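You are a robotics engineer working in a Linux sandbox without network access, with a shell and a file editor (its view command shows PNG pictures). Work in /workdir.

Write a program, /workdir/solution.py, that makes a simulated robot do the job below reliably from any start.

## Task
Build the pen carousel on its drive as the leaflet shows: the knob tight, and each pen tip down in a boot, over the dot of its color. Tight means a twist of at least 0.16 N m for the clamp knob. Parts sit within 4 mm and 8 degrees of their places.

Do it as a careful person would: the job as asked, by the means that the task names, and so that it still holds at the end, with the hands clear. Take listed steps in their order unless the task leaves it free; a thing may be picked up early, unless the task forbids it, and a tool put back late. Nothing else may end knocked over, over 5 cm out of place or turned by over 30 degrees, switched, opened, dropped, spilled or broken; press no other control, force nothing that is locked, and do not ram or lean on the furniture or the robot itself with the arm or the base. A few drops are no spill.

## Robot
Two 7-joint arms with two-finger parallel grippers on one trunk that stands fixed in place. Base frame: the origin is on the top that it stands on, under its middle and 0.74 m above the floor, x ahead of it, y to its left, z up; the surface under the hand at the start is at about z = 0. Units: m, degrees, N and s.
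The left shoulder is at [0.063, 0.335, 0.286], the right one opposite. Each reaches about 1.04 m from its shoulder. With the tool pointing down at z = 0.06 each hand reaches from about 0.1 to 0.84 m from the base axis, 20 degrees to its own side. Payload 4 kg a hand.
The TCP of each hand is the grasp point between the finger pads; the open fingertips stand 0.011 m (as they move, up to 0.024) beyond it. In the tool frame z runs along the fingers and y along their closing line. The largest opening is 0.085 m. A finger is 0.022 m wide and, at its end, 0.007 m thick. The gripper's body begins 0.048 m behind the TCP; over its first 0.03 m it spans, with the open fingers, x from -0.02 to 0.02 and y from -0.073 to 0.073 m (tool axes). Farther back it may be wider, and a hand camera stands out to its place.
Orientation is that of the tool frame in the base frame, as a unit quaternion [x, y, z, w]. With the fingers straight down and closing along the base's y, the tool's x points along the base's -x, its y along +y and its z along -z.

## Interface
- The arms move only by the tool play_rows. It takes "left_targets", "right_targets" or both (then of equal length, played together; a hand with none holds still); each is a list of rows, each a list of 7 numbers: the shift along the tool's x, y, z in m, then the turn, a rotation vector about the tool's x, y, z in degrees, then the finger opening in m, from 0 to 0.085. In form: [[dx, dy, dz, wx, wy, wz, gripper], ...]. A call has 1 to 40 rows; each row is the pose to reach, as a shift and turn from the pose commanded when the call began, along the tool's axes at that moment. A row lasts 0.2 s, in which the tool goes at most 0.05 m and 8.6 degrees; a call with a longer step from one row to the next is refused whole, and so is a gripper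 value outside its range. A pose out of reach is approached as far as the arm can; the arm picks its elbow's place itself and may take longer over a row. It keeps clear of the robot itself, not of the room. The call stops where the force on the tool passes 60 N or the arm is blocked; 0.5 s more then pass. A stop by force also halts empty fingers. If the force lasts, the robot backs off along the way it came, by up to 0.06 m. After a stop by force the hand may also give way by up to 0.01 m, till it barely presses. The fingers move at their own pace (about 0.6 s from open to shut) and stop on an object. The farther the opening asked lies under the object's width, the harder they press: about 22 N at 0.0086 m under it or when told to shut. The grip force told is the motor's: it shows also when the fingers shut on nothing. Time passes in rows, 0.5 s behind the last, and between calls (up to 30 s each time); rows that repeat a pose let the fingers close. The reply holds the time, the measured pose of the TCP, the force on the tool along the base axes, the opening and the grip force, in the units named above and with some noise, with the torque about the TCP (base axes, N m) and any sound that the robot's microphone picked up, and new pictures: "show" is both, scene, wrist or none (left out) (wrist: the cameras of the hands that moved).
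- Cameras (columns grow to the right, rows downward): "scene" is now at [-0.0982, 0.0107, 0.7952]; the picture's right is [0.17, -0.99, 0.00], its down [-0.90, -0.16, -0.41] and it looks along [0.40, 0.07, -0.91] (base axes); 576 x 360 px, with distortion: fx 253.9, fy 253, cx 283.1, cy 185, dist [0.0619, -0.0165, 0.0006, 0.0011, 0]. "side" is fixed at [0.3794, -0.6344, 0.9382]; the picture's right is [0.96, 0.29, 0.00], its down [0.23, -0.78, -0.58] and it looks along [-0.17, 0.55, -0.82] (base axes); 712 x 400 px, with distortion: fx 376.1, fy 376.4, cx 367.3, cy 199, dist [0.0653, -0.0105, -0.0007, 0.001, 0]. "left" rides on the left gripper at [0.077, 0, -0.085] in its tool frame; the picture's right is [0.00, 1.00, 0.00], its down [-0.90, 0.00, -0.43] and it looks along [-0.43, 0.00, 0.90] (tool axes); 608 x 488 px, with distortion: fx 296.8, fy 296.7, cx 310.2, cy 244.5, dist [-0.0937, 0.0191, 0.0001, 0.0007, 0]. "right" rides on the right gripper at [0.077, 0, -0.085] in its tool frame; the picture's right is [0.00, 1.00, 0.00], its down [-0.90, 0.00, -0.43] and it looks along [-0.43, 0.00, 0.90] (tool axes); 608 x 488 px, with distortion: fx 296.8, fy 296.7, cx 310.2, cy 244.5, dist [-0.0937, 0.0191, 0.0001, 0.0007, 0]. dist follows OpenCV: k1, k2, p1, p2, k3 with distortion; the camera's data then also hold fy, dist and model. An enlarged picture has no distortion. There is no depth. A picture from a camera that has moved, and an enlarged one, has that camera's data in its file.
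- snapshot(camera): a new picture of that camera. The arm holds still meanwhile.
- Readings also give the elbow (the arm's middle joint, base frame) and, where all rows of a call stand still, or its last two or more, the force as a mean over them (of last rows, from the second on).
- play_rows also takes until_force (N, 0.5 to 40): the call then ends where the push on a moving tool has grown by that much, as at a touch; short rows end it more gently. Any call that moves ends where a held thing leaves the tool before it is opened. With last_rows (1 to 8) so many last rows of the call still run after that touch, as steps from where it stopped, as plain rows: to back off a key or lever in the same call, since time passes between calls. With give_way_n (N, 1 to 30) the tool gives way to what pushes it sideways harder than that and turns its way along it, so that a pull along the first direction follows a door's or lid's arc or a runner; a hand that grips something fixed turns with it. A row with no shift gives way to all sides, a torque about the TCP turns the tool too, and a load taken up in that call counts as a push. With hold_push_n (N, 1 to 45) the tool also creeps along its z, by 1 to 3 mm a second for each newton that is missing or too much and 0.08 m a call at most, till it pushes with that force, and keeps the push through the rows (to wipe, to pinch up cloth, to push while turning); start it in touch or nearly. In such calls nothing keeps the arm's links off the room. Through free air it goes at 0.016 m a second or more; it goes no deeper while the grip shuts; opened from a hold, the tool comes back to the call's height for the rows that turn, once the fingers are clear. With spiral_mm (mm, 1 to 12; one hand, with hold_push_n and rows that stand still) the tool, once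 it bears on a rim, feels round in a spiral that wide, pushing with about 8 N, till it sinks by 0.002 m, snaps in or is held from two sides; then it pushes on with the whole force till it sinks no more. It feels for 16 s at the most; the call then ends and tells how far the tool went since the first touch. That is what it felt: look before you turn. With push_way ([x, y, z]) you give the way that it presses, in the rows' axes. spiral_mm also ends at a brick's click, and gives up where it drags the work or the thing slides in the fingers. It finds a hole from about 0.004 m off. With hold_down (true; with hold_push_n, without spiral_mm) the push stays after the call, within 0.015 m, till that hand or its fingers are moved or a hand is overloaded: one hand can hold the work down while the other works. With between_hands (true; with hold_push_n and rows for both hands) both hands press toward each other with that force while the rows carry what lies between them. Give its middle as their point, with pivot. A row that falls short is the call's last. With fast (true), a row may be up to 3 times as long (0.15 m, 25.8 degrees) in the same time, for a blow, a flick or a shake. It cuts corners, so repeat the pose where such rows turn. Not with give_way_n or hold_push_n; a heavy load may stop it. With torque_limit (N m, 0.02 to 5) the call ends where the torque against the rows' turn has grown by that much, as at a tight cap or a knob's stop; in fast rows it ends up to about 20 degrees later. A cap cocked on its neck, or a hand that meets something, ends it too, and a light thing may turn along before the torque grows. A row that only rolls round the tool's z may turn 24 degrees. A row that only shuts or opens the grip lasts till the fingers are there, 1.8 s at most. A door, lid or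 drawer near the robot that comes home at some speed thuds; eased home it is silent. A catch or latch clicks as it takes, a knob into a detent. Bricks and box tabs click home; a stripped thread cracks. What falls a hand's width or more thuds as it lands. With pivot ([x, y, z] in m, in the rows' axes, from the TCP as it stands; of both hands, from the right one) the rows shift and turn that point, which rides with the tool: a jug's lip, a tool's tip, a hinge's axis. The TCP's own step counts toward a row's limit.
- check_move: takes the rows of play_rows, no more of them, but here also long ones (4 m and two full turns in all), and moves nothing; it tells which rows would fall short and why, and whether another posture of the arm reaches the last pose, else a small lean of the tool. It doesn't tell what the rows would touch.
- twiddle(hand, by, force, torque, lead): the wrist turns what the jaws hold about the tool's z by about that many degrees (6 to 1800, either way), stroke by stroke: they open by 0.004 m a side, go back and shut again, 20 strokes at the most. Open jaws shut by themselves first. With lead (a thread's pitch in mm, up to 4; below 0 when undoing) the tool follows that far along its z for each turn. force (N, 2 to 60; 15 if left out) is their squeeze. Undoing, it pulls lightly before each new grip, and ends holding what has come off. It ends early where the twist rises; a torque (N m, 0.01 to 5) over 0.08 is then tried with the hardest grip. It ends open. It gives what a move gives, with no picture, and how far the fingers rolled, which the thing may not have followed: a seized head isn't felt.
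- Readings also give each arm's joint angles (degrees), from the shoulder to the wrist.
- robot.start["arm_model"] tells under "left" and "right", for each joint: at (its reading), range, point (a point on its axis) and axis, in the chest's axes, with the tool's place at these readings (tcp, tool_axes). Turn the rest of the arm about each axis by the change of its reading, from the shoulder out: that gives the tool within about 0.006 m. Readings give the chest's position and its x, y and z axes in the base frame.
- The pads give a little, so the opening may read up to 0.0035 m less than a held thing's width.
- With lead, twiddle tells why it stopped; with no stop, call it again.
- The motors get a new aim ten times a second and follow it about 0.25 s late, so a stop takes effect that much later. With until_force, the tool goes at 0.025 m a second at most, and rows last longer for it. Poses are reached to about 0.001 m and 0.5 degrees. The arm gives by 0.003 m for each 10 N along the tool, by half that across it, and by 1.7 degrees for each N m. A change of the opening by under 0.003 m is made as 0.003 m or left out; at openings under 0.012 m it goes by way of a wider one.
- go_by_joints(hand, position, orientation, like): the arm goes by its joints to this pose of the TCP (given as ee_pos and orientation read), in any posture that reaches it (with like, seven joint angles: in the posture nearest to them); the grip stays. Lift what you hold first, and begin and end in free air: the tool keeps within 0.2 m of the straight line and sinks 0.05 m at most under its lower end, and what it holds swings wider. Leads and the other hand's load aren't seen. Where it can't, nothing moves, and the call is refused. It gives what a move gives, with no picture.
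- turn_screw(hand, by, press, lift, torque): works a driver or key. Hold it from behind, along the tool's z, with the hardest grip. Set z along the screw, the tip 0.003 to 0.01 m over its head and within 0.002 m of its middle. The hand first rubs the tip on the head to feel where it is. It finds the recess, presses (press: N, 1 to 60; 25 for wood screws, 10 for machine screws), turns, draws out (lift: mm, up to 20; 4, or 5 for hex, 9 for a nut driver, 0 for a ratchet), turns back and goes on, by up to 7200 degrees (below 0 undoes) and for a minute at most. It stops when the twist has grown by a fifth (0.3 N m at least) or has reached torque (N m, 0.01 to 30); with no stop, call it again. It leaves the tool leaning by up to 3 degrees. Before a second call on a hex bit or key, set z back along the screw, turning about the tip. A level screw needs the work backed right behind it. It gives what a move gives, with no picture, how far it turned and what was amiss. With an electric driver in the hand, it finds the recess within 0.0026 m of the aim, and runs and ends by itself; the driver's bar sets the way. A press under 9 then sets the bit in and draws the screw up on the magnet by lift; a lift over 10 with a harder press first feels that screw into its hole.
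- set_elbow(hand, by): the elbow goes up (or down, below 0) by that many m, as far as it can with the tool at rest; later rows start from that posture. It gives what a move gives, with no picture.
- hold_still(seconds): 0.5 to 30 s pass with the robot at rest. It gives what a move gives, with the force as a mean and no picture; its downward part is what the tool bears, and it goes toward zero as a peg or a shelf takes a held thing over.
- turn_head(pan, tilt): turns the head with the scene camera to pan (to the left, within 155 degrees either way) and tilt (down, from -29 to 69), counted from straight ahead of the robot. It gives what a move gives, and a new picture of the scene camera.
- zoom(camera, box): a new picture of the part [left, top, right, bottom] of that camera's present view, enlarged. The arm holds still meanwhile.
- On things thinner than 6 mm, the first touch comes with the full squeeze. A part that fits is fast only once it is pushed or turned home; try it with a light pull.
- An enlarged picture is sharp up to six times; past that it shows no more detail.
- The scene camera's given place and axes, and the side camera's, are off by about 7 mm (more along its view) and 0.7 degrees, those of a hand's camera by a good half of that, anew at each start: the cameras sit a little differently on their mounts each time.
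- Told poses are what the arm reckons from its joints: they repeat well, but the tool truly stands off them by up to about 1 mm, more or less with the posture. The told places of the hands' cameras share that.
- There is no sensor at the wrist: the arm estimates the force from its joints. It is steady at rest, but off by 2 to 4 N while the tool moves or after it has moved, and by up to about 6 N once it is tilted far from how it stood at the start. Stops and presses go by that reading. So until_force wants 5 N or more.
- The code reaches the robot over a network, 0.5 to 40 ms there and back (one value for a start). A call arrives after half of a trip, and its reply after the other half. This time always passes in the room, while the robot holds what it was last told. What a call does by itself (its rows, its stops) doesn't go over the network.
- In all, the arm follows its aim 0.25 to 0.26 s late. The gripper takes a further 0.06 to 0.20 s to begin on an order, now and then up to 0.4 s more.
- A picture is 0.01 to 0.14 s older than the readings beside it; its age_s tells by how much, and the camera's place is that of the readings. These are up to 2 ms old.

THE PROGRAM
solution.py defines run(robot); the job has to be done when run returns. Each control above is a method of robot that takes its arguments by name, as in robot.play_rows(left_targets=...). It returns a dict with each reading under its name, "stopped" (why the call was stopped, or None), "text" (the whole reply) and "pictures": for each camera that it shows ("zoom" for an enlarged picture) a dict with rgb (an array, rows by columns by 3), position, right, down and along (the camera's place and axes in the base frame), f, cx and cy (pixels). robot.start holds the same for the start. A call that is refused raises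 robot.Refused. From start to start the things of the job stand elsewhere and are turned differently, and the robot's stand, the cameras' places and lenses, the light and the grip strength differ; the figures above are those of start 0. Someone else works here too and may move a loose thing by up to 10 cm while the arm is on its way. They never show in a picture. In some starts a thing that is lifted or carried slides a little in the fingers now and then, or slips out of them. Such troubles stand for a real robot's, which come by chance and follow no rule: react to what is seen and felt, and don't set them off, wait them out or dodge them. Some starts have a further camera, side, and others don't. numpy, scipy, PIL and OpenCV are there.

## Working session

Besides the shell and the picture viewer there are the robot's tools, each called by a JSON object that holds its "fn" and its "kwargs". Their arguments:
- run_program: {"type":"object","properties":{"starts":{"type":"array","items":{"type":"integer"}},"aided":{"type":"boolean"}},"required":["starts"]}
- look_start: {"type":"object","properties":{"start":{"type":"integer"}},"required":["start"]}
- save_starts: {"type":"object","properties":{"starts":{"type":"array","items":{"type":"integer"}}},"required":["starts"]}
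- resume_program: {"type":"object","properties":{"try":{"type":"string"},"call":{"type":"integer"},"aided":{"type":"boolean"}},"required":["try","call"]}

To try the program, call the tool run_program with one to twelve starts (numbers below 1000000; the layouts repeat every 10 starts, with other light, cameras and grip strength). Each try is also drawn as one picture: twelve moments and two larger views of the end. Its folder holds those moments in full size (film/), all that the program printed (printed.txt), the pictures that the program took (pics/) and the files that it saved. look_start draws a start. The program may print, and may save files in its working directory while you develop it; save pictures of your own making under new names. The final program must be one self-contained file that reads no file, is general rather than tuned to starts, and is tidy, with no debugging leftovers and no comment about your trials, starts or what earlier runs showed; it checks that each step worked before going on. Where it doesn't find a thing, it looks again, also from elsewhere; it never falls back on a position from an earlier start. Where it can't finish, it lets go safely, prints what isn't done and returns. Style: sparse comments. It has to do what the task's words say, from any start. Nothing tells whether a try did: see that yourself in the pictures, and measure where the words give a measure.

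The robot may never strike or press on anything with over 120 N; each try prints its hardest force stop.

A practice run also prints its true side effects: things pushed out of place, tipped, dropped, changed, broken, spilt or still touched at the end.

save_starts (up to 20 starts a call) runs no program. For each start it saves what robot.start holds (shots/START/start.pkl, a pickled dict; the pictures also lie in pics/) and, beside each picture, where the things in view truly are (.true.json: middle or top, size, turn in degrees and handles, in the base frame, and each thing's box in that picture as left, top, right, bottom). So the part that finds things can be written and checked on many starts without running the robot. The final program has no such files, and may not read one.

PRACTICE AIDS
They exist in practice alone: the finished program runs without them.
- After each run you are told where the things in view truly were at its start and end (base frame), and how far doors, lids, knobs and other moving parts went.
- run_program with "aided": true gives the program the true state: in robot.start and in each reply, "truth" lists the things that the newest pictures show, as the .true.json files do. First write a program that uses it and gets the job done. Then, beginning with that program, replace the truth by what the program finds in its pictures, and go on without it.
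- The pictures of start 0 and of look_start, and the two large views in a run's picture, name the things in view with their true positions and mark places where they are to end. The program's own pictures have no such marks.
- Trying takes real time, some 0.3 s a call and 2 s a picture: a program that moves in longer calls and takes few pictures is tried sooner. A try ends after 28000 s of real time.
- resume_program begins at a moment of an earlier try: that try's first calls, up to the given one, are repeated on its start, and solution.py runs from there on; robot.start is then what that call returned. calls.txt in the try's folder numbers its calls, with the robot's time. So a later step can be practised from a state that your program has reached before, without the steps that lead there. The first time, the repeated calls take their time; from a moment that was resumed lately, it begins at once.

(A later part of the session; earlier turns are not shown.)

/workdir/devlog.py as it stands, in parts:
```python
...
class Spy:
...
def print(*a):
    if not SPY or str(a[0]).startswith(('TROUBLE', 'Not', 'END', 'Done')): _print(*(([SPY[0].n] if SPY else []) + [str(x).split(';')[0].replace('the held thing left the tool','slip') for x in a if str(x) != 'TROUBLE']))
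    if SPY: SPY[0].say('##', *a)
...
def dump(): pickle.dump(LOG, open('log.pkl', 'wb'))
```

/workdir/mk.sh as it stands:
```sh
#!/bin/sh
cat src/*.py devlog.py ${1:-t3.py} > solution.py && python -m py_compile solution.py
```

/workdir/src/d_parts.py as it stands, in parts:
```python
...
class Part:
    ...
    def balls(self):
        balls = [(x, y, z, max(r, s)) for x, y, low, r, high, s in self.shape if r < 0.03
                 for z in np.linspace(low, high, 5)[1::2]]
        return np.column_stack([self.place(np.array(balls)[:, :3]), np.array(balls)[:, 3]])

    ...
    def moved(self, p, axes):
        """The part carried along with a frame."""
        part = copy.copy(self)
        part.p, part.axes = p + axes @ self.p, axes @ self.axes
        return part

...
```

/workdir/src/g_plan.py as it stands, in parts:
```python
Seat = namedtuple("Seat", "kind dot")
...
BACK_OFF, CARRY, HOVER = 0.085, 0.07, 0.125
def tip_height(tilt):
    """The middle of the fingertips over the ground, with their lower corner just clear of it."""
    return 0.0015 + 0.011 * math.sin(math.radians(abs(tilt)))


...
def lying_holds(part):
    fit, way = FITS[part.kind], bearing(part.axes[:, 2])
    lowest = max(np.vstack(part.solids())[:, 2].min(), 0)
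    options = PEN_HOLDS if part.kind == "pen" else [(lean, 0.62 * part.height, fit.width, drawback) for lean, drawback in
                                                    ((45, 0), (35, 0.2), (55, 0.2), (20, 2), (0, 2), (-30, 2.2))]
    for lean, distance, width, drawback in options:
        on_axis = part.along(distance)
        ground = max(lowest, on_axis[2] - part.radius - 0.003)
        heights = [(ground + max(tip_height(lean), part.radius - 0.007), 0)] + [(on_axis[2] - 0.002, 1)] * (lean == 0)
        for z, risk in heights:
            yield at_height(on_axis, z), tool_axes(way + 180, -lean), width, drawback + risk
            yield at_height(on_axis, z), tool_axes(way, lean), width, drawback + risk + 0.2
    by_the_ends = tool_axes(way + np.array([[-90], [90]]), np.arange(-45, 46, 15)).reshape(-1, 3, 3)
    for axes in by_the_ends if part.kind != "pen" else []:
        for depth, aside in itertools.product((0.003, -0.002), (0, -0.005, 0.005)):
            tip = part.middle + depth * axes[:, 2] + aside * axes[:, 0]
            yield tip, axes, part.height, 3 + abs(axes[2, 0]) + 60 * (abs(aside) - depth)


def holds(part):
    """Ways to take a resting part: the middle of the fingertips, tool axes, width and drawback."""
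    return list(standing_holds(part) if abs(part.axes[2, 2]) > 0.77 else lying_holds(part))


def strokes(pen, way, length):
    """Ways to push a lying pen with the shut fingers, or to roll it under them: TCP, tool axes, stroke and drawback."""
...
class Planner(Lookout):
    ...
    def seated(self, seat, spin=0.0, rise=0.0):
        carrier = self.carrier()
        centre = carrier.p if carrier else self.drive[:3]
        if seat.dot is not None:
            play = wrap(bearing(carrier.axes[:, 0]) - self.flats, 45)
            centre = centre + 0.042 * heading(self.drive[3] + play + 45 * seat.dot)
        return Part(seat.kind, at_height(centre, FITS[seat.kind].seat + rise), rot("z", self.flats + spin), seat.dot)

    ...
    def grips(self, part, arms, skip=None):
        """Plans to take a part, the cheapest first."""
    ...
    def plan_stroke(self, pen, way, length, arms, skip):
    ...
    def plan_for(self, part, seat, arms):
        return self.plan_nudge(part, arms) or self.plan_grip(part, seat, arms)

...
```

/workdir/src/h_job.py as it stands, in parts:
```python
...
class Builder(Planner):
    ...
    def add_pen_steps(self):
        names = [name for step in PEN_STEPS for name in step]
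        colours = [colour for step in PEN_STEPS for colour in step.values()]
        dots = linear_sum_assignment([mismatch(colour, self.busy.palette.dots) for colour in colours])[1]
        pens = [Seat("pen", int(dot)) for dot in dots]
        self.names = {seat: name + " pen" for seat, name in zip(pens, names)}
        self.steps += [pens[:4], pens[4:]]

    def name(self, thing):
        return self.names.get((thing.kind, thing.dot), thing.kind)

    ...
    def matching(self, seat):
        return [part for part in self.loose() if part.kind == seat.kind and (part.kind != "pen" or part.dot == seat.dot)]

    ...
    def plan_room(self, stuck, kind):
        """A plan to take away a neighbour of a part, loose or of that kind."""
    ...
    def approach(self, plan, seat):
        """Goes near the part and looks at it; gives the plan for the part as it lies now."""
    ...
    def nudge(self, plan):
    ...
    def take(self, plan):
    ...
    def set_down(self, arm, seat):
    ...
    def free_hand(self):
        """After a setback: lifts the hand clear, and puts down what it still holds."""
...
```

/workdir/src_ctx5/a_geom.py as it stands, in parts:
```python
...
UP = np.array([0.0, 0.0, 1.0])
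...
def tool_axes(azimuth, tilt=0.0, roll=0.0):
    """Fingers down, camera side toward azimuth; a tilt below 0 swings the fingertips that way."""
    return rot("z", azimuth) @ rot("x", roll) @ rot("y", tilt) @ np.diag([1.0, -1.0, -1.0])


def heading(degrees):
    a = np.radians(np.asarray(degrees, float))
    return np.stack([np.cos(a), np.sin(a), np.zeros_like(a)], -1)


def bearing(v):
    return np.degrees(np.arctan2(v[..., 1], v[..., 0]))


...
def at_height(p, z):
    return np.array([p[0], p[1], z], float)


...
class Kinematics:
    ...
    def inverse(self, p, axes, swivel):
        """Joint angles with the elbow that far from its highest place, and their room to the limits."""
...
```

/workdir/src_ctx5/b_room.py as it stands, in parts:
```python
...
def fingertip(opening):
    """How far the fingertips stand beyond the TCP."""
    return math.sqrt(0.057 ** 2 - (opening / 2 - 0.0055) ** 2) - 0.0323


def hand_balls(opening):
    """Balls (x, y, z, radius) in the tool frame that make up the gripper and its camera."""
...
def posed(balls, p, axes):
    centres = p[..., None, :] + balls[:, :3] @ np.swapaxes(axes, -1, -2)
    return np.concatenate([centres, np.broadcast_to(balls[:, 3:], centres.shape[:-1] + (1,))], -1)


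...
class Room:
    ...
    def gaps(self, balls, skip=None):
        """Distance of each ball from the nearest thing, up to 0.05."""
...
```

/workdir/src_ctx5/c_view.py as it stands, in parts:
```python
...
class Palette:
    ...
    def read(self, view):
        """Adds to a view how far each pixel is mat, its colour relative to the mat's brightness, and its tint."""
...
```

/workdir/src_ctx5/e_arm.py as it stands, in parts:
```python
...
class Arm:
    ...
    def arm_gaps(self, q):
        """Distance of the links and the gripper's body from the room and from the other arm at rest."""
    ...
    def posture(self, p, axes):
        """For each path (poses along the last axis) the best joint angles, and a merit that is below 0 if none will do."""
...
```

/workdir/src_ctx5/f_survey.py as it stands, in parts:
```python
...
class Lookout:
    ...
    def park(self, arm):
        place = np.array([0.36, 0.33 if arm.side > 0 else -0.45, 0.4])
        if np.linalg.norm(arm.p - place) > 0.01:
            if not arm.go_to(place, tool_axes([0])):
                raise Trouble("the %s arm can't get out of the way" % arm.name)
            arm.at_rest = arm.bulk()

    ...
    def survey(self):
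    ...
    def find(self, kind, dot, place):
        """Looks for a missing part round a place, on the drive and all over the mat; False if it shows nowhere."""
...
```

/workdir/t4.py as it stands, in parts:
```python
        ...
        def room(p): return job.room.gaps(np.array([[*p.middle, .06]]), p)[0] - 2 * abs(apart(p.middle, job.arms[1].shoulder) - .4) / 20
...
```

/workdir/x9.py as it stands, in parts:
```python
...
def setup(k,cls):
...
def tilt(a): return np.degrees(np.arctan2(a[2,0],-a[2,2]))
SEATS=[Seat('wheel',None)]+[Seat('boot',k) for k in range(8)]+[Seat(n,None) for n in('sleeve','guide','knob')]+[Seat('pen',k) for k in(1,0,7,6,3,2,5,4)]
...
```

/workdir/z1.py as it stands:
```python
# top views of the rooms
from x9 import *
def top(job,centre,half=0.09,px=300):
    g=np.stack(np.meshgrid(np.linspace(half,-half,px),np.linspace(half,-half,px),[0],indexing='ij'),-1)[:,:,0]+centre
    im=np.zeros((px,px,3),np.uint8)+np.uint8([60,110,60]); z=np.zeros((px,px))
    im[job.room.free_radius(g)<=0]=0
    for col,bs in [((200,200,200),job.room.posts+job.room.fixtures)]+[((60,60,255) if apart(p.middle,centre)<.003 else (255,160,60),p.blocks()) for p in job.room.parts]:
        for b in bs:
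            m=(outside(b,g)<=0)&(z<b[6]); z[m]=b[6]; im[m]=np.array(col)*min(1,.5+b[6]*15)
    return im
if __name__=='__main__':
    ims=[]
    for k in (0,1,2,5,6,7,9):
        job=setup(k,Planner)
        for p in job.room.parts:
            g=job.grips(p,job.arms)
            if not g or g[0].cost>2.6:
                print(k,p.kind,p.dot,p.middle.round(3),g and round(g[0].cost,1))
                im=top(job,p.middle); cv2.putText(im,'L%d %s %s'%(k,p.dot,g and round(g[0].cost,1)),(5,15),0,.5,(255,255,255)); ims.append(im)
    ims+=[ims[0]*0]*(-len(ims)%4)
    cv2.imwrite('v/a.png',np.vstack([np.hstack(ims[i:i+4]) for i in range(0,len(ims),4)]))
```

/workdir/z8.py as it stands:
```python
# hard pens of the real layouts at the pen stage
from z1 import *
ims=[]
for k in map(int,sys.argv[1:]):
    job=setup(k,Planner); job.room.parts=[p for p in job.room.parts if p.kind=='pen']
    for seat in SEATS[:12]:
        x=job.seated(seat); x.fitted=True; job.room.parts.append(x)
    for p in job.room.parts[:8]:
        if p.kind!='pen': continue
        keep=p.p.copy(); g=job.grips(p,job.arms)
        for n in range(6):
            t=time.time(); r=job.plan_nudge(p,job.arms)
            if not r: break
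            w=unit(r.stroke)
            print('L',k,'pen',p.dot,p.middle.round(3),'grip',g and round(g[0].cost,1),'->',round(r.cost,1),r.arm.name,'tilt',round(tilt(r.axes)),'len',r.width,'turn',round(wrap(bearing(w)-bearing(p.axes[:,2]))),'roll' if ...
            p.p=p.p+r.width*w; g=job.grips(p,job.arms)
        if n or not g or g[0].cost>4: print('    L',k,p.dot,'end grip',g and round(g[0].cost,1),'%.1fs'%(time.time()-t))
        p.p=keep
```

```bash
cd /workdir && cat > z9.py <<'E'
from z1 import *
k,d=map(int,sys.argv[1:3])
job=setup(k,Planner); job.room.parts=[p for p in job.room.parts if p.kind=='pen']
for seat in SEATS[:12]:
    x=job.seated(seat); x.fitted=True; job.room.parts.append(x)
pen=next(p for p in job.room.parts if p.dot==d)
print(pen.middle,bearing(pen.axes[:,2]))
cv2.imwrite('v/a.png',top(job,pen.middle,.2,700))
def why(p,axes,opening):
    back=p-BACK_OFF*axes[:,2]; path=np.array([back,p,p+CARRY*UP])
    g=job.room.gaps(posed(hand_balls(opening),p,axes),pen); i=g.argmin()
    out='gap %.1f ball %s '%(g[i]*1000,(hand_balls(opening)[i]*1000).round())
    for arm in job.arms:
        q,m=arm.posture(path[None],axes[None,None]); qq,room=arm.kinematics.inverse(p,axes,0.)
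        out+=' %s %.2f q%s ag %.0f'%(arm.name[0],m[0],qq.round().astype(int),arm.arm_gaps(qq).min()*1000)
    return out
for tip,axes,w,dr in holds(pen):
    p=tip-fingertip(w)*axes[:,2]
    if job.room.gaps(posed(hand_balls(w+.004),p,axes),pen).min()>-.001: print('hold %.0f'%((tip-pen.p)@pen.axes[:,2]*1000),round(tilt(axes)),why(p,axes,w+.004))
for turn in (90,-90,180):
    way=heading(bearing(pen.axes[:,2])+turn)
    for p,axes,s,dr in strokes(pen,way,.005):
        if job.room.gaps(posed(hand_balls(0),p,axes),pen).min()>-.001: print(turn,'roll' if np.linalg.norm(s)>.009 else 'push',round(tilt(axes)),why(p,axes,0))
E
python z9.py 5 3 | cut -c1-190
```

```text
[ 0.2331 -0.3817  0.0082] -153.7633479180464
hold 40 57 gap 11.4 ball [  0. -50. -80.  23.]  l -1.00 q[  96   96    0    0   50  112 -114] ag -60 r -1.00 q[-115   69    0  150  -71   33 -135] ag 50
hold 40 -57 gap 11.4 ball [  0.  50. -80.  23.]  l -1.00 q[ 96  96   0   0  50 112  66] ag -60 r -1.00 q[-115   69    0  150  -71   33   45] ag 50
hold 43 45 gap 14.4 ball [  8. -12.  22.   4.]  l -1.00 q[  93   93    0    0   40  108 -114] ag -60 r -1.00 q[-106   62    0  159   80  -32   65] ag 50
hold 43 -45 gap 14.4 ball [-8. 12. 22.  4.]  l -1.00 q[ 93  93   0   0  40 108  66] ag -60 r -1.00 q[-106   62    0  159   80  -32 -115] ag 50
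hold 47 35 gap 16.5 ball [  8. -12.  22.   4.]  l -1.00 q[  91   90    0    0   32  105 -113] ag -55 r -1.00 q[-94  57   0 165  56 -37  76] ag 29
hold 47 -35 gap 16.5 ball [-8. 12. 22.  4.]  l -1.00 q[ 91  90   0   0  32 105  67] ag -55 r -1.00 q[ -94   57    0  165   56  -37 -104] ag 29
hold 48 20 gap 15.8 ball [  8. -12.  22.   4.]  l -1.00 q[  86   87    0    0   19  100 -110] ag -53 r -1.00 q[-61  47   0 169  31 -41  63] ag 10
hold 48 -20 gap 15.8 ball [-8. 12. 22.  4.]  l -1.00 q[ 86  87   0   0  19 100  70] ag -53 r -1.00 q[ -61   47    0  169   31  -41 -117] ag 10
hold 49 0 gap 13.7 ball [  6. -16.  13.   5.]  l -1.00 q[  77   86    0    0    0   94 -104] ag 21 r -1.00 q[-20  31   0 157   0  -8  46] ag 50
hold 49 0 gap 13.7 ball [-6. 16. 13.  5.]  l -1.00 q[77 86  0  0  0 94 76] ag 21 r -1.00 q[ -20   31    0  157    0   -8 -134] ag 50
hold 49 0 gap 13.7 ball [  6. -16.  13.   5.]  l -1.00 q[  77   86    0    0    0   94 -104] ag 21 r -1.00 q[-20  30   0 157   0  -7  46] ag 50
hold 49 0 gap 13.7 ball [-6. 16. 13.  5.]  l -1.00 q[77 86  0  0  0 94 76] ag 21 r -1.00 q[ -20   30    0  157    0   -7 -134] ag 50
hold 35 0 gap -0.3 ball [  6. -19.  13.   5.]  l -1.00 q[  76   83    0    7    0   90 -103] ag 23 r -1.00 q[-17  31   0 156   0  -6  43] ag 50
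hold 35 0 gap -0.3 ball [-6. 19. 13.  5.]  l -1.00 q[76 83  0  7  0 90 77] ag 23 r -1.00 q[ -17   31    0  156    0   -6 -137] ag 50
hold 35 0 gap -0.3 ball [  6. -19.  13.   5.]  l -1.00 q[  76   83    0    6    0   91 -103] ag 21 r -1.00 q[-17  29   0 155   0  -4  43] ag 50
hold 35 0 gap -0.3 ball [-6. 19. 13.  5.]  l -1.00 q[76 83  0  6  0 91 77] ag 21 r -1.00 q[ -17   29    0  155    0   -4 -137] ag 50
hold 35 25 gap 3.4 ball [  8. -14.  22.   4.]  l -1.00 q[  87   88    0    0   23  101 -110] ag -55 r -1.00 q[-68  52   0 170  36 -46  68] ag 10
hold 35 -25 gap 3.4 ball [-8. 14. 22.  4.]  l -1.00 q[ 87  88   0   0  23 101  70] ag -55 r -1.00 q[ -68   52    0  170   36  -46 -112] ag 10
hold 58 0 gap 23.2 ball [  6. -16.  13.   5.]  l -1.00 q[  78   86    0    0    0   94 -104] ag 17 r -1.00 q[-22  31   0 159   0 -10  48] ag 50
hold 58 0 gap 23.2 ball [-6. 16. 13.  5.]  l -1.00 q[78 86  0  0  0 94 76] ag 17 r -1.00 q[ -22   31    0  159    0  -10 -132] ag 50
hold 58 0 gap 23.2 ball [  6. -16.  13.   5.]  l -1.00 q[  78   86    0    0    0   94 -104] ag 17 r -1.00 q[-22  30   0 158   0  -9  48] ag 50
hold 58 0 gap 23.2 ball [-6. 16. 13.  5.]  l -1.00 q[78 86  0  0  0 94 76] ag 17 r -1.00 q[ -22   30    0  158    0   -9 -132] ag 50
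90 roll 0 gap 9.7 ball [-6. -8. 13.  5.]  l -1.00 q[ 76  85   0   0   0  95 -12] ag 17 r -1.00 q[-17  26   0 154   0   0 -46] ag 50
90 roll 0 gap 8.4 ball [-6. -8. 13.  5.]  l -1.00 q[ 76  85   0   0   0  95 -12] ag 15 r -1.00 q[-17  26   0 154   0   0 -47] ag 50
90 roll 0 gap 11.1 ball [-6. -8. 13.  5.]  l -1.00 q[ 76  85   0   0   0  95 -13] ag 19 r -1.00 q[-18  26   0 155   0   0 -46] ag 50
90 push 45 gap -0.0 ball [   0.    0. -165.   50.]  l -1.00 q[  94   93    0    0   40  108 -114] ag -60 r -1.00 q[-110   69    0  164   62  -33   88] ag 29
90 push 45 gap 4.9 ball [ 8.  4. 21.  4.]  l -1.00 q[  93   93    0    0   40  109 -114] ag -60 r -1.00 q[-109   66    0  163   67  -33   81] ag 34
90 push 30 gap 3.2 ball [ 8.  4. 21.  4.]  l -1.00 q[  89   89    0    0   28  103 -112] ag -55 r -1.00 q[-82  71   0 175  33 -61  93] ag -3
90 push 30 gap 3.2 ball [ 8.  4. 21.  4.]  l -1.00 q[  89   89    0    0   28  103 -112] ag -55 r -1.00 q[-82  68   0 175  34 -58  91] ag -3
90 push 15 gap 1.9 ball [ 8. -4. 21.  4.]  l -1.00 q[  83   87    0    0   14   98 -108] ag -25 r -1.00 q[-40  45   0 171  20 -44  51] ag 1
90 push 15 gap 1.9 ball [ 8. -4. 21.  4.]  l -1.00 q[  83   86    0    0   14   98 -108] ag -25 r -1.00 q[-40  42   0 170  21 -41  49] ag 1
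90 push 0 gap 0.1 ball [ 6.  8. 13.  5.]  l -1.00 q[  77   73    0   30    0   77 -103] ag 24 r -1.00 q[-10  31   0 159   0 -10  36] ag 50
90 push 0 gap 0.9 ball [ 8. -4. 21.  4.]  l -1.00 q[  77   74    0   26    0   79 -103] ag 25 r -1.00 q[-12  29   0 157   0  -7  38] ag 50
90 roll 0 gap 9.7 ball [ 6.  8. 13.  5.]  l -1.00 q[ 76  85   0   0   0  95 168] ag 17 r -1.00 q[-17  26   0 154   0   0 134] ag 50
90 roll 0 gap 11.1 ball [ 6.  8. 13.  5.]  l -1.00 q[ 76  85   0   0   0  95 167] ag 19 r -1.00 q[-18  26   0 155   0   0 134] ag 50
90 roll 0 gap 8.4 ball [ 6.  8. 13.  5.]  l -1.00 q[ 76  85   0   0   0  95 168] ag 15 r -1.00 q[-17  26   0 154   0   0 133] ag 50
90 push 0 gap 0.1 ball [-6. -8. 13.  5.]  l -1.00 q[77 73  0 30  0 77 77] ag 24 r -1.00 q[ -10   31    0  159    0  -10 -144] ag 50
90 push 0 gap 0.9 ball [-8.  4. 21.  4.]  l -1.00 q[77 74  0 26  0 79 77] ag 25 r -1.00 q[ -12   29    0  157    0   -7 -142] ag 50
90 push -15 gap 1.9 ball [-8.  4. 21.  4.]  l -1.00 q[83 87  0  0 14 98 72] ag -25 r -1.00 q[ -40   45    0  171   20  -44 -129] ag 1
90 push -15 gap 1.9 ball [-8.  4. 21.  4.]  l -1.00 q[83 86  0  0 14 98 72] ag -25 r -1.00 q[ -40   42    0  170   21  -41 -131] ag 1
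90 push -30 gap 3.2 ball [-8. -4. 21.  4.]  l -1.00 q[ 89  89   0   0  28 103  68] ag -55 r -1.00 q[-82  71   0 175  33 -61 -87] ag -3
90 push -30 gap 3.2 ball [-8. -4. 21.  4.]  l -1.00 q[ 89  89   0   0  28 103  68] ag -55 r -1.00 q[-82  68   0 175  34 -58 -89] ag -3
90 push -45 gap -0.0 ball [   0.    0. -165.   50.]  l -1.00 q[ 94  93   0   0  40 108  66] ag -60 r -1.00 q[-110   69    0  164   62  -33  -92] ag 29
90 push -45 gap 4.9 ball [-8. -4. 21.  4.]  l -1.00 q[ 93  93   0   0  40 109  66] ag -60 r -1.00 q[-109   66    0  163   67  -33  -99] ag 34
-90 push 45 gap 20.5 ball [-6.  8. 13.  5.]  l -1.00 q[ 73  92   0   0  -9 132 167] ag 44 r -1.00 q[-44  51   0 117 -16  57 175] ag -10
-90 push 45 gap 19.2 ball [ 8.  4. 21.  4.]  l -1.00 q[ 73  92   0   0  -9 132 167] ag 44 r -1.00 q[-44  50   0 118 -17  57 175] ag -5
-90 push 30 gap 20.6 ball [-6.  8. 13.  5.]  l -1.00 q[ 74  89   0   0  -6 120 168] ag 25 r 0.80 q[-40  40   0 129 -18  40 173] ag 50
-90 push 30 gap 16.9 ball [ 8.  4. 21.  4.]  l -1.00 q[ 74  89   0   0  -6 120 168] ag 23 r 0.80 q[-40  40   0 130 -19  40 173] ag 50
-90 push 15 gap 20.8 ball [ 6.  8. 13.  5.]  l -1.00 q[ 75  87   0   0  -3 108 169] ag 15 r 0.57 q[-34  33   0 140 -21  21 170] ag 50
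-90 push 15 gap 22.0 ball [ 6.  8. 13.  5.]  l -1.00 q[ 75  87   0   0  -3 108 168] ag 14 r 0.41 q[-33  32   0 141 -21  21 170] ag 50
-90 push 0 gap 18.5 ball [ 6.  8. 13.  5.]  l -1.00 q[ 76  86   0   0   0  94 168] ag 19 r -1.00 q[-21  30   0 152   0  -3 138] ag 50
-90 push 0 gap 20.9 ball [ 6.  8. 13.  5.]  l -1.00 q[ 76  86   0   0   0  94 168] ag 18 r -1.00 q[-21  29   0 152   0  -1 138] ag 50
-90 roll 0 gap 3.5 ball [ 6.  8. 13.  5.]  l -1.00 q[ 76  80   0  11   0  89 167] ag 20 r -1.00 q[-16  26   0 155   0  -1 132] ag 50
-90 roll 0 gap 4.9 ball [ 6.  8. 13.  5.]  l -1.00 q[ 77  81   0  10   0  89 167] ag 22 r -1.00 q[-16  26   0 155   0  -1 133] ag 50
-90 roll 0 gap 2.1 ball [ 6.  8. 13.  5.]  l -1.00 q[ 76  80   0  12   0  88 168] ag 19 r -1.00 q[-15  26   0 155   0   0 131] ag 50
-90 push -15 gap 17.1 ball [  0.  22. -31.  15.]  l 0.08 q[ 77  66   0  48   4  51 164] ag 22 r -1.00 q[  2  37   0 163 -29 -29 141] ag 33
-90 push -15 gap 19.8 ball [  0.  22. -31.  15.]  l 0.09 q[ 77  66   0  48   4  52 164] ag 20 r -1.00 q[  2  35   0 163 -31 -27 143] ag 32
-90 push -30 gap 8.7 ball [  0.  22. -31.  15.]  l -1.00 q[ 79  59   0  73  22  21 146] ag 9 r -1.00 q[ 34  54   0 167 -44 -46 115] ag 21
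-90 push -30 gap 12.0 ball [  0.  22. -31.  15.]  l -1.00 q[ 79  58   0  73  22  21 146] ag 8 r -1.00 q[ 35  51   0 167 -46 -43 117] ag 21
-90 push -45 gap 0.1 ball [  0.  22. -31.  15.]  l 0.90 q[  81   58    0   88  -51  -16 -142] ag -3 r -1.00 q[ 59  64   0 161 -69 -40 111] ag 44
-90 push -45 gap 4.5 ball [  0.  22. -31.  15.]  l 0.90 q[  81   57    0   90  -50  -16 -143] ag -5 r -1.00 q[ 61  62   0 160 -73 -38 115] ag 48
-90 push 45 gap 1.2 ball [  0.  22. -31.  15.]  l -1.00 q[ 58  93   0   0 -45  92  96] ag 50 r 0.08 q[   4   51    0  116   18   57 -174] ag 50
-90 push 45 gap 4.5 ball [  0.  22. -31.  15.]  l -1.00 q[ 58  93   0   0 -45  92  96] ag 50 r 0.05 q[   5   50    0  117   17   58 -174] ag 50
-90 push 30 gap 7.2 ball [  0.  22. -31.  15.]  l -1.00 q[ 63  85   0   9 -30  87  93] ag 31 r 0.80 q[   1   41    0  129   19   40 -173] ag 50
-90 push 30 gap 11.6 ball [  0.  22. -31.  15.]  l -1.00 q[ 63  85   0   9 -30  87  92] ag 28 r 0.80 q[   1   40    0  129   19   41 -173] ag 50
-90 push 15 gap 11.9 ball [  0.  22. -31.  15.]  l -1.00 q[ 69  87   0   0 -15  92  84] ag -10 r 0.41 q[  -7   33    0  141   24   20 -171] ag 50
-90 push 15 gap 16.1 ball [  0.  22. -31.  15.]  l -1.00 q[ 69  86   0   0 -15  92  84] ag -12 r 0.43 q[  -7   32    0  141   23   21 -169] ag 50
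-90 push 0 gap 18.3 ball [  0.  22. -31.  15.]  l -1.00 q[76 86  0  0  0 94 78] ag 19 r -1.00 q[ -22   30    0  152    0   -2 -132] ag 50
-90 push 0 gap 18.3 ball [  0.  22. -31.  15.]  l -1.00 q[76 86  0  0  0 94 78] ag 18 r -1.00 q[ -20   29    0  153    0   -2 -133] ag 50
-90 push -15 gap 20.1 ball [-8.  4. 21.  4.]  l -1.00 q[82 87  0  0 14 98 73] ag -14 r -1.00 q[ -46   36    0  162   33  -27 -138] ag 35
-90 push -15 gap 21.8 ball [-8.  4. 21.  4.]  l -1.00 q[82 87  0  0 14 98 73] ag -16 r -1.00 q[ -46   34    0  162   35  -25 -141] ag 35
-90 push -30 gap 23.0 ball [-8.  4. 21.  4.]  l -1.00 q[ 88  89   0   0  28 102  69] ag -55 r -1.00 q[ -77   50    0  164   51  -39 -118] ag 32
-90 push -30 gap 24.9 ball [-6.  8. 13.  5.]  l -1.00 q[ 88  89   0   0  28 103  69] ag -55 r -1.00 q[ -77   48    0  164   53  -37 -121] ag 32
-90 push -45 gap 26.9 ball [-8.  4. 21.  4.]  l -1.00 q[ 92  93   0   0  41 107  67] ag -58 r -1.00 q[ -99   59    0  156   83  -36 -127] ag 50
-90 push -45 gap 26.5 ball [-6.  8. 13.  5.]  l -1.00 q[ 92  92   0   0  41 108  67] ag -60 r -1.00 q[-100   59    0  157   82  -35 -125] ag 50
-90 push 45 gap 0.1 ball [  0. -22. -31.  15.]  l 0.90 q[ 81  58   0  88 -51 -16  38] ag -3 r -1.00 q[ 59  64   0 161 -69 -40 -69] ag 44
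-90 push 45 gap 4.5 ball [  0. -22. -31.  15.]  l 0.90 q[ 81  57   0  90 -50 -16  37] ag -5 r -1.00 q[ 61  62   0 160 -73 -38 -65] ag 48
-90 push 30 gap 8.7 ball [  0. -22. -31.  15.]  l -1.00 q[ 79  59   0  73  22  21 -34] ag 9 r -1.00 q[ 34  54   0 167 -44 -46 -65] ag 21
-90 push 30 gap 12.0 ball [  0. -22. -31.  15.]  l -1.00 q[ 79  58   0  73  22  21 -34] ag 8 r -1.00 q[ 35  51   0 167 -46 -43 -63] ag 21
-90 push 15 gap 17.1 ball [  0. -22. -31.  15.]  l 0.09 q[ 77  66   0  48   4  51 -16] ag 22 r -1.00 q[  2  37   0 163 -29 -29 -39] ag 33
-90 push 15 gap 19.8 ball [  0. -22. -31.  15.]  l 0.10 q[ 77  66   0  48   4  52 -16] ag 20 r -1.00 q[  2  35   0 163 -31 -27 -37] ag 32
-90 push 0 gap 18.5 ball [-6. -8. 13.  5.]  l -1.00 q[ 76  86   0   0   0  94 -12] ag 19 r -1.00 q[-21  30   0 152   0  -3 -42] ag 50
-90 push 0 gap 20.9 ball [-6. -8. 13.  5.]  l -1.00 q[ 76  86   0   0   0  94 -12] ag 18 r -1.00 q[-21  29   0 152   0  -1 -42] ag 50
-90 roll 0 gap 3.5 ball [-6. -8. 13.  5.]  l -1.00 q[ 76  80   0  11   0  89 -13] ag 20 r -1.00 q[-16  26   0 155   0  -1 -48] ag 50
-90 roll 0 gap 2.1 ball [-6. -8. 13.  5.]  l -1.00 q[ 76  80   0  12   0  88 -12] ag 19 r -1.00 q[-15  26   0 155   0   0 -49] ag 50
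-90 roll 0 gap 4.9 ball [-6. -8. 13.  5.]  l -1.00 q[ 77  81   0  10   0  89 -13] ag 22 r -1.00 q[-16  26   0 155   0  -1 -47] ag 50
-90 push -15 gap 20.8 ball [-6. -8. 13.  5.]  l -1.00 q[ 75  87   0   0  -3 108 -11] ag 15 r 0.63 q[-34  33   0 140 -21  21 -10] ag 50
-90 push -15 gap 22.0 ball [-6. -8. 13.  5.]  l -1.00 q[ 75  87   0   0  -3 108 -12] ag 14 r 0.45 q[-33  32   0 141 -21  21 -10] ag 50
-90 push -30 gap 20.6 ball [ 6. -8. 13.  5.]  l -1.00 q[ 74  89   0   0  -6 120 -12] ag 25 r 1.00 q[-40  40   0 129 -18  40  -7] ag 50
-90 push -30 gap 16.9 ball [-8. -4. 21.  4.]  l -1.00 q[ 74  89   0   0  -6 120 -12] ag 23 r 1.00 q[-40  40   0 130 -19  40  -7] ag 50
-90 push -45 gap 20.5 ball [ 6. -8. 13.  5.]  l -1.00 q[ 73  92   0   0  -9 132 -13] ag 44 r -1.00 q[-44  51   0 117 -16  57  -5] ag -10
-90 push -45 gap 19.2 ball [-8. -4. 21.  4.]  l -1.00 q[ 73  92   0   0  -9 132 -13] ag 44 r -1.00 q[-44  50   0 118 -17  57  -5] ag -5
-90 push 45 gap 26.9 ball [ 8. -4. 21.  4.]  l -1.00 q[  92   93    0    0   41  107 -113] ag -58 r -1.00 q[-99  59   0 156  83 -36  53] ag 50
-90 push 45 gap 26.5 ball [ 6. -8. 13.  5.]  l -1.00 q[  92   92    0    0   41  108 -113] ag -60 r -1.00 q[-100   59    0  157   82  -35   55] ag 50
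-90 push 30 gap 23.0 ball [ 8. -4. 21.  4.]  l -1.00 q[  88   89    0    0   28  102 -111] ag -55 r -1.00 q[-77  50   0 164  51 -39  62] ag 32
-90 push 30 gap 24.9 ball [ 6. -8. 13.  5.]  l -1.00 q[  88   89    0    0   28  103 -111] ag -55 r -1.00 q[-77  48   0 164  53 -37  59] ag 32
-90 push 15 gap 20.1 ball [ 8. -4. 21.  4.]  l -1.00 q[  82   87    0    0   14   98 -107] ag -14 r -1.00 q[-46  36   0 162  33 -27  42] ag 35
-90 push 15 gap 21.8 ball [ 8. -4. 21.  4.]  l -1.00 q[  82   87    0    0   14   98 -107] ag -16 r -1.00 q[-46  34   0 162  35 -25  39] ag 35
-90 push 0 gap 18.3 ball [  0. -22. -31.  15.]  l -1.00 q[  76   86    0    0    0   94 -102] ag 19 r -1.00 q[-22  30   0 152   0  -2  48] ag 50
-90 push 0 gap 18.3 ball [  0. -22. -31.  15.]  l -1.00 q[  76   86    0    0    0   94 -102] ag 18 r -1.00 q[-20  29   0 153   0  -2  47] ag 50
-90 push -15 gap 11.9 ball [  0. -22. -31.  15.]  l -1.00 q[ 69  87   0   0 -15  92 -96] ag -10 r 0.46 q[ -7  33   0 141  24  20   9] ag 50
-90 push -15 gap 16.1 ball [  0. -22. -31.  15.]  l -1.00 q[ 69  86   0   0 -15  92 -96] ag -12 r 0.48 q[ -7  32   0 141  23  21  11] ag 50
-90 push -30 gap 7.2 ball [  0. -22. -31.  15.]  l -1.00 q[ 63  85   0   9 -30  87 -87] ag 31 r 1.00 q[  1  41   0 129  19  40   7] ag 50
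-90 push -30 gap 11.6 ball [  0. -22. -31.  15.]  l -1.00 q[ 63  85   0   9 -30  87 -88] ag 28 r 1.00 q[  1  40   0 129  19  41   7] ag 50
-90 push -45 gap 1.2 ball [  0. -22. -31.  15.]  l -1.00 q[ 58  93   0   0 -45  92 -84] ag 50 r 0.09 q[  4  51   0 116  18  57   6] ag 50
-90 push -45 gap 4.5 ball [  0. -22. -31.  15.]  l -1.00 q[ 58  93   0   0 -45  92 -84] ag 50 r 0.06 q[  5  50   0 117  17  58   6] ag 50
180 push 45 gap 9.0 ball [  0. -50. -80.  23.]  l -1.00 q[  94   93    0    0   40  109 -114] ag -60 r -1.00 q[-110   59    0  157  -90   29 -124] ag 50
180 push 45 gap 11.6 ball [  0. -50. -80.  23.]  l -1.00 q[  94   92    0    0   40  109 -114] ag -60 r -1.00 q[-109   59    0  158   88  -30   57] ag 50
180 push 30 gap 19.9 ball [  0. -50. -80.  23.]  l -1.00 q[  90   89    0    0   27  103 -113] ag -55 r -1.00 q[-90  53   0 166  50 -36  75] ag 24
180 push 30 gap 24.2 ball [  0. -50. -80.  23.]  l -1.00 q[  90   89    0    0   28  104 -112] ag -55 r -1.00 q[-87  52   0 167  50 -37  73] ag 21
180 push 15 gap 27.1 ball [   0.    0. -260.   50.]  l -1.00 q[  85   87    0    0   14   98 -110] ag -47 r -1.00 q[-58  42   0 168  27 -34  61] ag 10
180 push 15 gap 28.9 ball [   0.    0. -260.   50.]  l -1.00 q[  85   87    0    0   14   99 -109] ag -41 r -1.00 q[-55  39   0 168  29 -32  56] ag 11
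180 push 0 gap 36.2 ball [ 6. -8. 13.  5.]  l -1.00 q[  79   86    0    0    0   94 -105] ag 12 r -1.00 q[-25  32   0 160   0 -12  52] ag 44
180 push 0 gap 36.2 ball [ 6. -8. 13.  5.]  l -1.00 q[  79   86    0    0    0   94 -105] ag 12 r -1.00 q[-25  30   0 160   0 -10  52] ag 44
180 push -15 gap 27.2 ball [  0. -22. -31.  15.]  l -1.00 q[ 73  78   0  20 -15  80 -96] ag 7 r -1.00 q[ -8  32   0 149  36  14  -2] ag 50
180 push -15 gap 28.8 ball [  0. -22. -31.  15.]  l -1.00 q[ 72  78   0  20 -15  80 -96] ag 5 r -1.00 q[ -8  31   0 148  33  16   1] ag 50
180 push -30 gap 11.8 ball [  83.    0. -100.   28.]  l -1.00 q[ 66  78   0  27 -31  76 -85] ag 28 r 1.00 q[  1  40   0 137  23  33   3] ag 50
180 push -30 gap 16.3 ball [  83.    0. -100.   28.]  l -1.00 q[ 66  77   0  27 -31  77 -85] ag 26 r 1.00 q[  1  39   0 136  22  35   4] ag 50
180 push 45 gap 31.4 ball [   0.    0. -260.   50.]  l -1.00 q[ 75  92   0   0 -11 132 164] ag 31 r -1.00 q[-49  50   0 121 -13  54 177] ag -15
180 push 45 gap 34.3 ball [   0.    0. -260.   50.]  l -1.00 q[ 75  92   0   0 -11 132 165] ag 33 r -1.00 q[-48  49   0 121 -14  55 177] ag -12
180 push 30 gap 33.2 ball [ 6.  8. 13.  5.]  l -1.00 q[ 76  89   0   0  -7 120 166] ag 29 r 0.80 q[-44  40   0 133 -16  37 176] ag 50
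180 push 30 gap 33.2 ball [ 6.  8. 13.  5.]  l -1.00 q[ 76  89   0   0  -7 120 166] ag 29 r 0.80 q[-44  39   0 133 -16  37 176] ag 50
180 push 15 gap 30.3 ball [  0.  22. -31.  15.]  l -1.00 q[ 77  87   0   0  -4 107 166] ag 22 r -1.00 q[-38  32   0 146 -24  16 178] ag 50
180 push 15 gap 31.6 ball [ 6.  8. 13.  5.]  l -1.00 q[ 77  87   0   0  -4 108 166] ag 22 r -1.00 q[-38  31   0 146 -22  17 176] ag 50
180 push 0 gap 24.8 ball [  0.  22. -31.  15.]  l -1.00 q[ 79  86   0   0   0  94 165] ag 11 r -1.00 q[-26  32   0 160   0 -12 142] ag 42
180 push 0 gap 23.8 ball [  0.  22. -31.  15.]  l -1.00 q[ 79  86   0   0   0  94 165] ag 14 r -1.00 q[-24  30   0 159   0  -9 140] ag 47
180 push -15 gap 15.0 ball [   0.    0. -260.   50.]  l -1.00 q[ 81  64   0  54   6  48 160] ag -11 r -1.00 q[  7  49   0 173 -19 -49 123] ag -5
180 push -15 gap 15.0 ball [   0.    0. -260.   50.]  l -1.00 q[ 81  63   0  54   6  49 160] ag -14 r -1.00 q[  7  45   0 172 -20 -45 125] ag -5
180 push -30 gap 3.9 ball [   0.    0. -210.   50.]  l -1.00 q[ 83  57   0  77  29  20 136] ag -14 r -1.00 q[ 50  69   0 175 -34 -56  84] ag -2
180 push -30 gap 3.9 ball [   0.    0. -210.   50.]  l -1.00 q[ 83  57   0  77  28  20 136] ag -15 r -1.00 q[ 50  66   0 174 -35 -53  86] ag -2
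180 push -45 gap 0.2 ball [  0. -50. -80.  23.]  l 0.80 q[  85   56    0   92  -54  -19 -143] ag -30 r -1.00 q[ 74  64   0 162 -73 -30 103] ag 38
180 push 45 gap 5.6 ball [  0.  22. -31.  15.]  l -1.00 q[ 61  82   0  26 -46  79 105] ag 50 r 0.80 q[   6   50    0  125   19   50 -178] ag 50
180 push 45 gap 6.1 ball [  0.  22. -31.  15.]  l -1.00 q[ 60  82   0  26 -46  80 105] ag 50 r 0.80 q[   6   49    0  124   18   52 -177] ag 50
180 push 30 gap 16.2 ball [  0.  22. -31.  15.]  l -1.00 q[ 66  78   0  27 -31  76  95] ag 28 r 0.80 q[   1   40    0  137   23   33 -177] ag 50
180 push 30 gap 17.6 ball [  0.  22. -31.  15.]  l -1.00 q[ 66  77   0  27 -31  77  95] ag 26 r 0.80 q[   1   39    0  136   22   35 -176] ag 50
180 push 15 gap 27.2 ball [  0.  22. -31.  15.]  l -1.00 q[ 73  78   0  20 -15  80  84] ag 7 r -1.00 q[ -8  32   0 149  36  14 178] ag 50
180 push 15 gap 28.8 ball [  0.  22. -31.  15.]  l -1.00 q[ 72  78   0  20 -15  80  84] ag 5 r -1.00 q[  -8   31    0  148   33   16 -179] ag 50
180 push 0 gap 36.2 ball [-6.  8. 13.  5.]  l -1.00 q[79 86  0  0  0 94 75] ag 12 r -1.00 q[ -25   32    0  160    0  -12 -128] ag 44
180 push 0 gap 36.2 ball [-6.  8. 13.  5.]  l -1.00 q[79 86  0  0  0 94 75] ag 12 r -1.00 q[ -25   30    0  160    0  -10 -128] ag 44
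180 push -15 gap 27.1 ball [   0.    0. -260.   50.]  l -1.00 q[85 87  0  0 14 98 70] ag -47 r -1.00 q[ -58   42    0  168   27  -34 -119] ag 10
180 push -15 gap 28.9 ball [   0.    0. -260.   50.]  l -1.00 q[85 87  0  0 14 99 71] ag -41 r -1.00 q[ -55   39    0  168   29  -32 -124] ag 11
180 push -30 gap 19.9 ball [  0.  50. -80.  23.]  l -1.00 q[ 90  89   0   0  27 103  67] ag -55 r -1.00 q[ -90   53    0  166   50  -36 -105] ag 24
180 push -30 gap 24.2 ball [  0.  50. -80.  23.]  l -1.00 q[ 90  89   0   0  28 104  68] ag -55 r -1.00 q[ -87   52    0  167   50  -37 -107] ag 21
180 push -45 gap 9.0 ball [  0.  50. -80.  23.]  l -1.00 q[ 94  93   0   0  40 109  66] ag -60 r -1.00 q[-110   59    0  157  -90   29   56] ag 50
180 push -45 gap 11.6 ball [  0.  50. -80.  23.]  l -1.00 q[ 94  92   0   0  40 109  66] ag -60 r -1.00 q[-109   59    0  158   88  -30 -123] ag 50
180 push 45 gap 0.2 ball [  0.  50. -80.  23.]  l 0.80 q[ 85  56   0  92 -54 -19  37] ag -30 r -1.00 q[ 74  64   0 162 -73 -30 -77] ag 38
180 push 30 gap 3.9 ball [   0.    0. -210.   50.]  l -1.00 q[ 83  57   0  77  29  20 -44] ag -14 r -1.00 q[ 50  69   0 175 -34 -56 -96] ag -2
180 push 30 gap 3.9 ball [   0.    0. -210.   50.]  l -1.00 q[ 83  57   0  77  28  20 -44] ag -15 r -1.00 q[ 50  66   0 174 -35 -53 -94] ag -2
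180 push 15 gap 15.0 ball [   0.    0. -260.   50.]  l -1.00 q[ 81  64   0  54   6  48 -20] ag -11 r -1.00 q[  7  49   0 173 -19 -49 -57] ag -5
180 push 15 gap 15.0 ball [   0.    0. -260.   50.]  l -1.00 q[ 81  63   0  54   6  49 -20] ag -14 r -1.00 q[  7  45   0 172 -20 -45 -55] ag -5
180 push 0 gap 24.8 ball [  0. -22. -31.  15.]  l -1.00 q[ 79  86   0   0   0  94 -15] ag 11 r -1.00 q[-26  32   0 160   0 -12 -38] ag 42
180 push 0 gap 23.8 ball [  0. -22. -31.  15.]  l -1.00 q[ 79  86   0   0   0  94 -15] ag 14 r -1.00 q[-24  30   0 159   0  -9 -40] ag 47
180 push -15 gap 30.3 ball [  0. -22. -31.  15.]  l -1.00 q[ 77  87   0   0  -4 107 -14] ag 22 r -1.00 q[-38  32   0 146 -24  16  -2] ag 50
180 push -15 gap 31.6 ball [-6. -8. 13.  5.]  l -1.00 q[ 77  87   0   0  -4 108 -14] ag 22 r -1.00 q[-38  31   0 146 -22  17  -4] ag 50
180 push -30 gap 33.2 ball [-6. -8. 13.  5.]  l -1.00 q[ 76  89   0   0  -7 120 -14] ag 29 r 1.00 q[-44  40   0 133 -16  37  -4] ag 50
180 push -30 gap 33.2 ball [-6. -8. 13.  5.]  l -1.00 q[ 76  89   0   0  -7 120 -14] ag 29 r 1.00 q[-44  39   0 133 -16  37  -4] ag 50
180 push -45 gap 31.4 ball [   0.    0. -260.   50.]  l -1.00 q[ 75  92   0   0 -11 132 -16] ag 31 r -1.00 q[-49  50   0 121 -13  54  -3] ag -15
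180 push -45 gap 34.3 ball [   0.    0. -260.   50.]  l -1.00 q[ 75  92   0   0 -11 132 -15] ag 33 r -1.00 q[-48  49   0 121 -14  55  -3] ag -12
```

View /workdir/v/a.png

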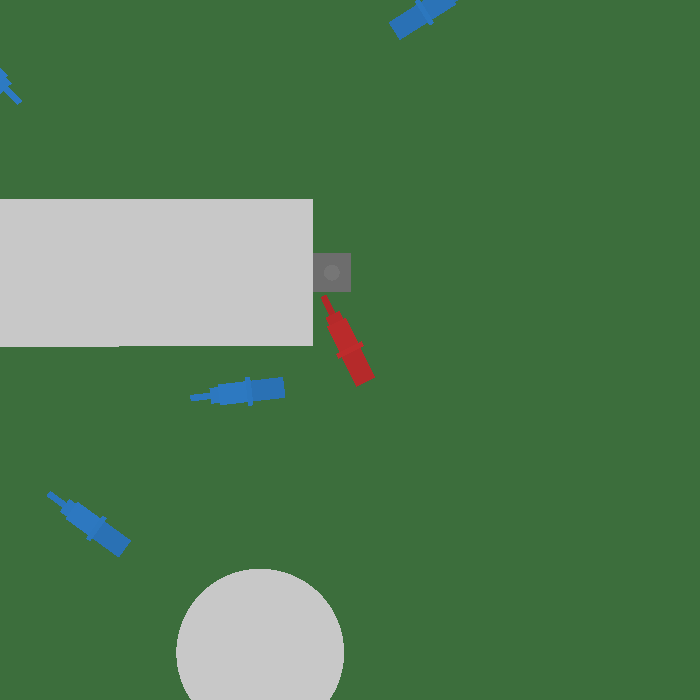

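```bash
cd /workdir && python - <<'E'
def sub(f,a,b):
    s=open(f).read(); assert s.count(a)==1,(f,a,s.count(a)); open(f,'w').write(s.replace(a,b))
g='src/g_plan.py'
sub(g,'''        heights = [(ground + max(tip_height(lean), part.radius - 0.007), 0)] + [(on_axis[2] - 0.002, 1)] * (lean == 0)
        for z, risk in heights:
            yield at_height(on_axis, z), tool_axes(way + 180, -lean), width, drawback + risk
            yield at_height(on_axis, z), tool_axes(way, lean), width, drawback + risk + 0.2
''','''        tip = at_height(on_axis, ground + max(tip_height(lean), part.radius - 0.007))
        for turn in (180, 0):
            yield tip, tool_axes(way + turn, -lean if turn else lean), width, drawback + 0.2 * (not turn)
            for roll in (0, -8, 8, -16, 16) if lean == 0 else []:
                axes = tool_axes(way + turn, 0, roll)
                yield on_axis + 0.0025 * axes[:, 2], axes, width, drawback + 1 + abs(roll) / 12
''')
E
python z8.py 0 2 5 7 8; cat > z9.py <<'E'
from z1 import *
job=setup(0,Planner); job.room.parts=[p for p in job.room.parts if p.kind=='pen']
for seat in SEATS[:12]:
    x=job.seated(seat); x.fitted=True; job.room.parts.append(x)
pen=next(p for p in job.room.parts if p.dot==6)
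A=heading(bearing(pen.axes[:,2])+180); S=heading(bearing(pen.axes[:,2])+90)
least = np.minimum(job.room.gaps(pen.balls(), pen), 0.002) - 0.001
for j in range(0,4):
    row=''
    for i in range(0,10):
        m=pen.moved(.005*(i*A+j*S),np.eye(3))
        if (job.room.gaps(m.balls(),pen)<least).any(): row+=' #### '; continue
        row+=' '+('G' if job.grips(m,job.arms,pen) else '.')+''.join(c if job.plan_stroke(m,w,.005,job.arms,pen) else '.' for c,w in zip('a+-',(A,S,-S)))+' '
    print(row)
E
python z9.py
```

```text
L 0 pen 6 [ 0.299 -0.092  0.008] grip [] -> 8.9 left tilt 0 len 0.005 turn 90 roll 1.6s
L 0 pen 6 [ 0.302 -0.088  0.008] grip [] -> 7.9 left tilt 0 len 0.005 turn 90 roll 0.8s
    L 0 6 end grip 6.1 2.8s
    L 0 4 end grip [] 0.6s
L 2 pen 6 [ 0.174 -0.104  0.009] grip [] -> 8.3 left tilt 0 len 0.005 turn -90 roll 0.8s
    L 2 6 end grip 3.9 0.2s
L 5 pen 1 [ 0.226 -0.011  0.008] grip [] -> 8.0 right tilt 0 len 0.005 turn -90 roll 2.8s
L 5 pen 1 [ 0.221 -0.012  0.008] grip [] -> 7.9 right tilt 0 len 0.01 turn -90 roll 2.3s
    L 5 1 end grip 1.3 0.3s
    L 5 3 end grip 4.8 1.3s
L 7 pen 1 [ 0.145 -0.351  0.008] grip 6.0 -> 9.4 right tilt 45 len 0.015 turn 90 push 2.1s
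    L 7 1 end grip 3.4 0.2s
L 7 pen 0 [ 0.19  -0.423  0.008] grip [] -> 8.6 right tilt -30 len 0.015 turn -180 push 9.0s
L 7 pen 0 [ 0.175 -0.423  0.008] grip [] -> 8.5 right tilt -30 len 0.015 turn -180 push 6.9s
L 7 pen 0 [ 0.16  -0.422  0.008] grip [] -> 8.5 right tilt -30 len 0.015 turn -90 push 2.8s
    L 7 0 end grip 1.9 0.2s
L 8 pen 7 [ 0.514 -0.269  0.008] grip 4.3 -> 6.9 right tilt -15 len 0.015 turn -180 push 3.1s
    L 8 7 end grip 1.2 0.2s
 ..+-  G.+-  ..+-  G.+-  ..+-  G.+-  ####  ####  ####  #### 
 ..+-  ..+-  ..+-  ..+-  ...-  ####  ####  ####  ####  #### 
 Ga+-  Ga+-  .a..  .a..  ####  ####  ####  ####  ####  #### 
 ####  ####  ####  ####  ####  ####  ####  ####  ####  #### 
```

```bash
cd /workdir && cat > t5.py <<'E'
def run(robot):
    import traceback
    robot = Spy(robot); job = Builder(robot)
    try:
        for arm in job.arms: job.park(arm)
        job.survey(); job.add_pen_steps()
        hard = [p.dot for p in job.room.parts if p.kind == 'pen' and min([g.cost for g in job.grips(p, job.arms)] + [20]) > 4]
        print('END hard', hard)
        for dot in hard:
            trouble = None
            for n in range(9):
                try:
                    if trouble: job.free_hand()
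                    trouble = None
                    while job.lost: job.find(*job.lost[0]); del job.lost[0]
                    part = job.matching(Seat('pen', dot))[0]
                    plan = job.plan_for(part, None, job.arms) or job.plan_room(part, None)
                    plan = job.approach(plan, None)
                    if plan.stroke is not None: job.nudge(plan); continue
                    job.take(plan); job.set_down(plan.arm, None)
                    print('END laid', plan.part.dot, n, 'cost %.1f roll %.0f' % (plan.cost, math.degrees(math.asin(plan.axes[2, 1]))))
                    if plan.part.dot == dot: break
                except Trouble as e: print('TROUBLE', e); trouble = e
    except Exception as e:
        print('END', repr(e), [(f.name, f.lineno) for f in traceback.extract_tb(e.__traceback__)])
    finally: dump()
E
./mk.sh t5.py
```

```text
(no output)
```

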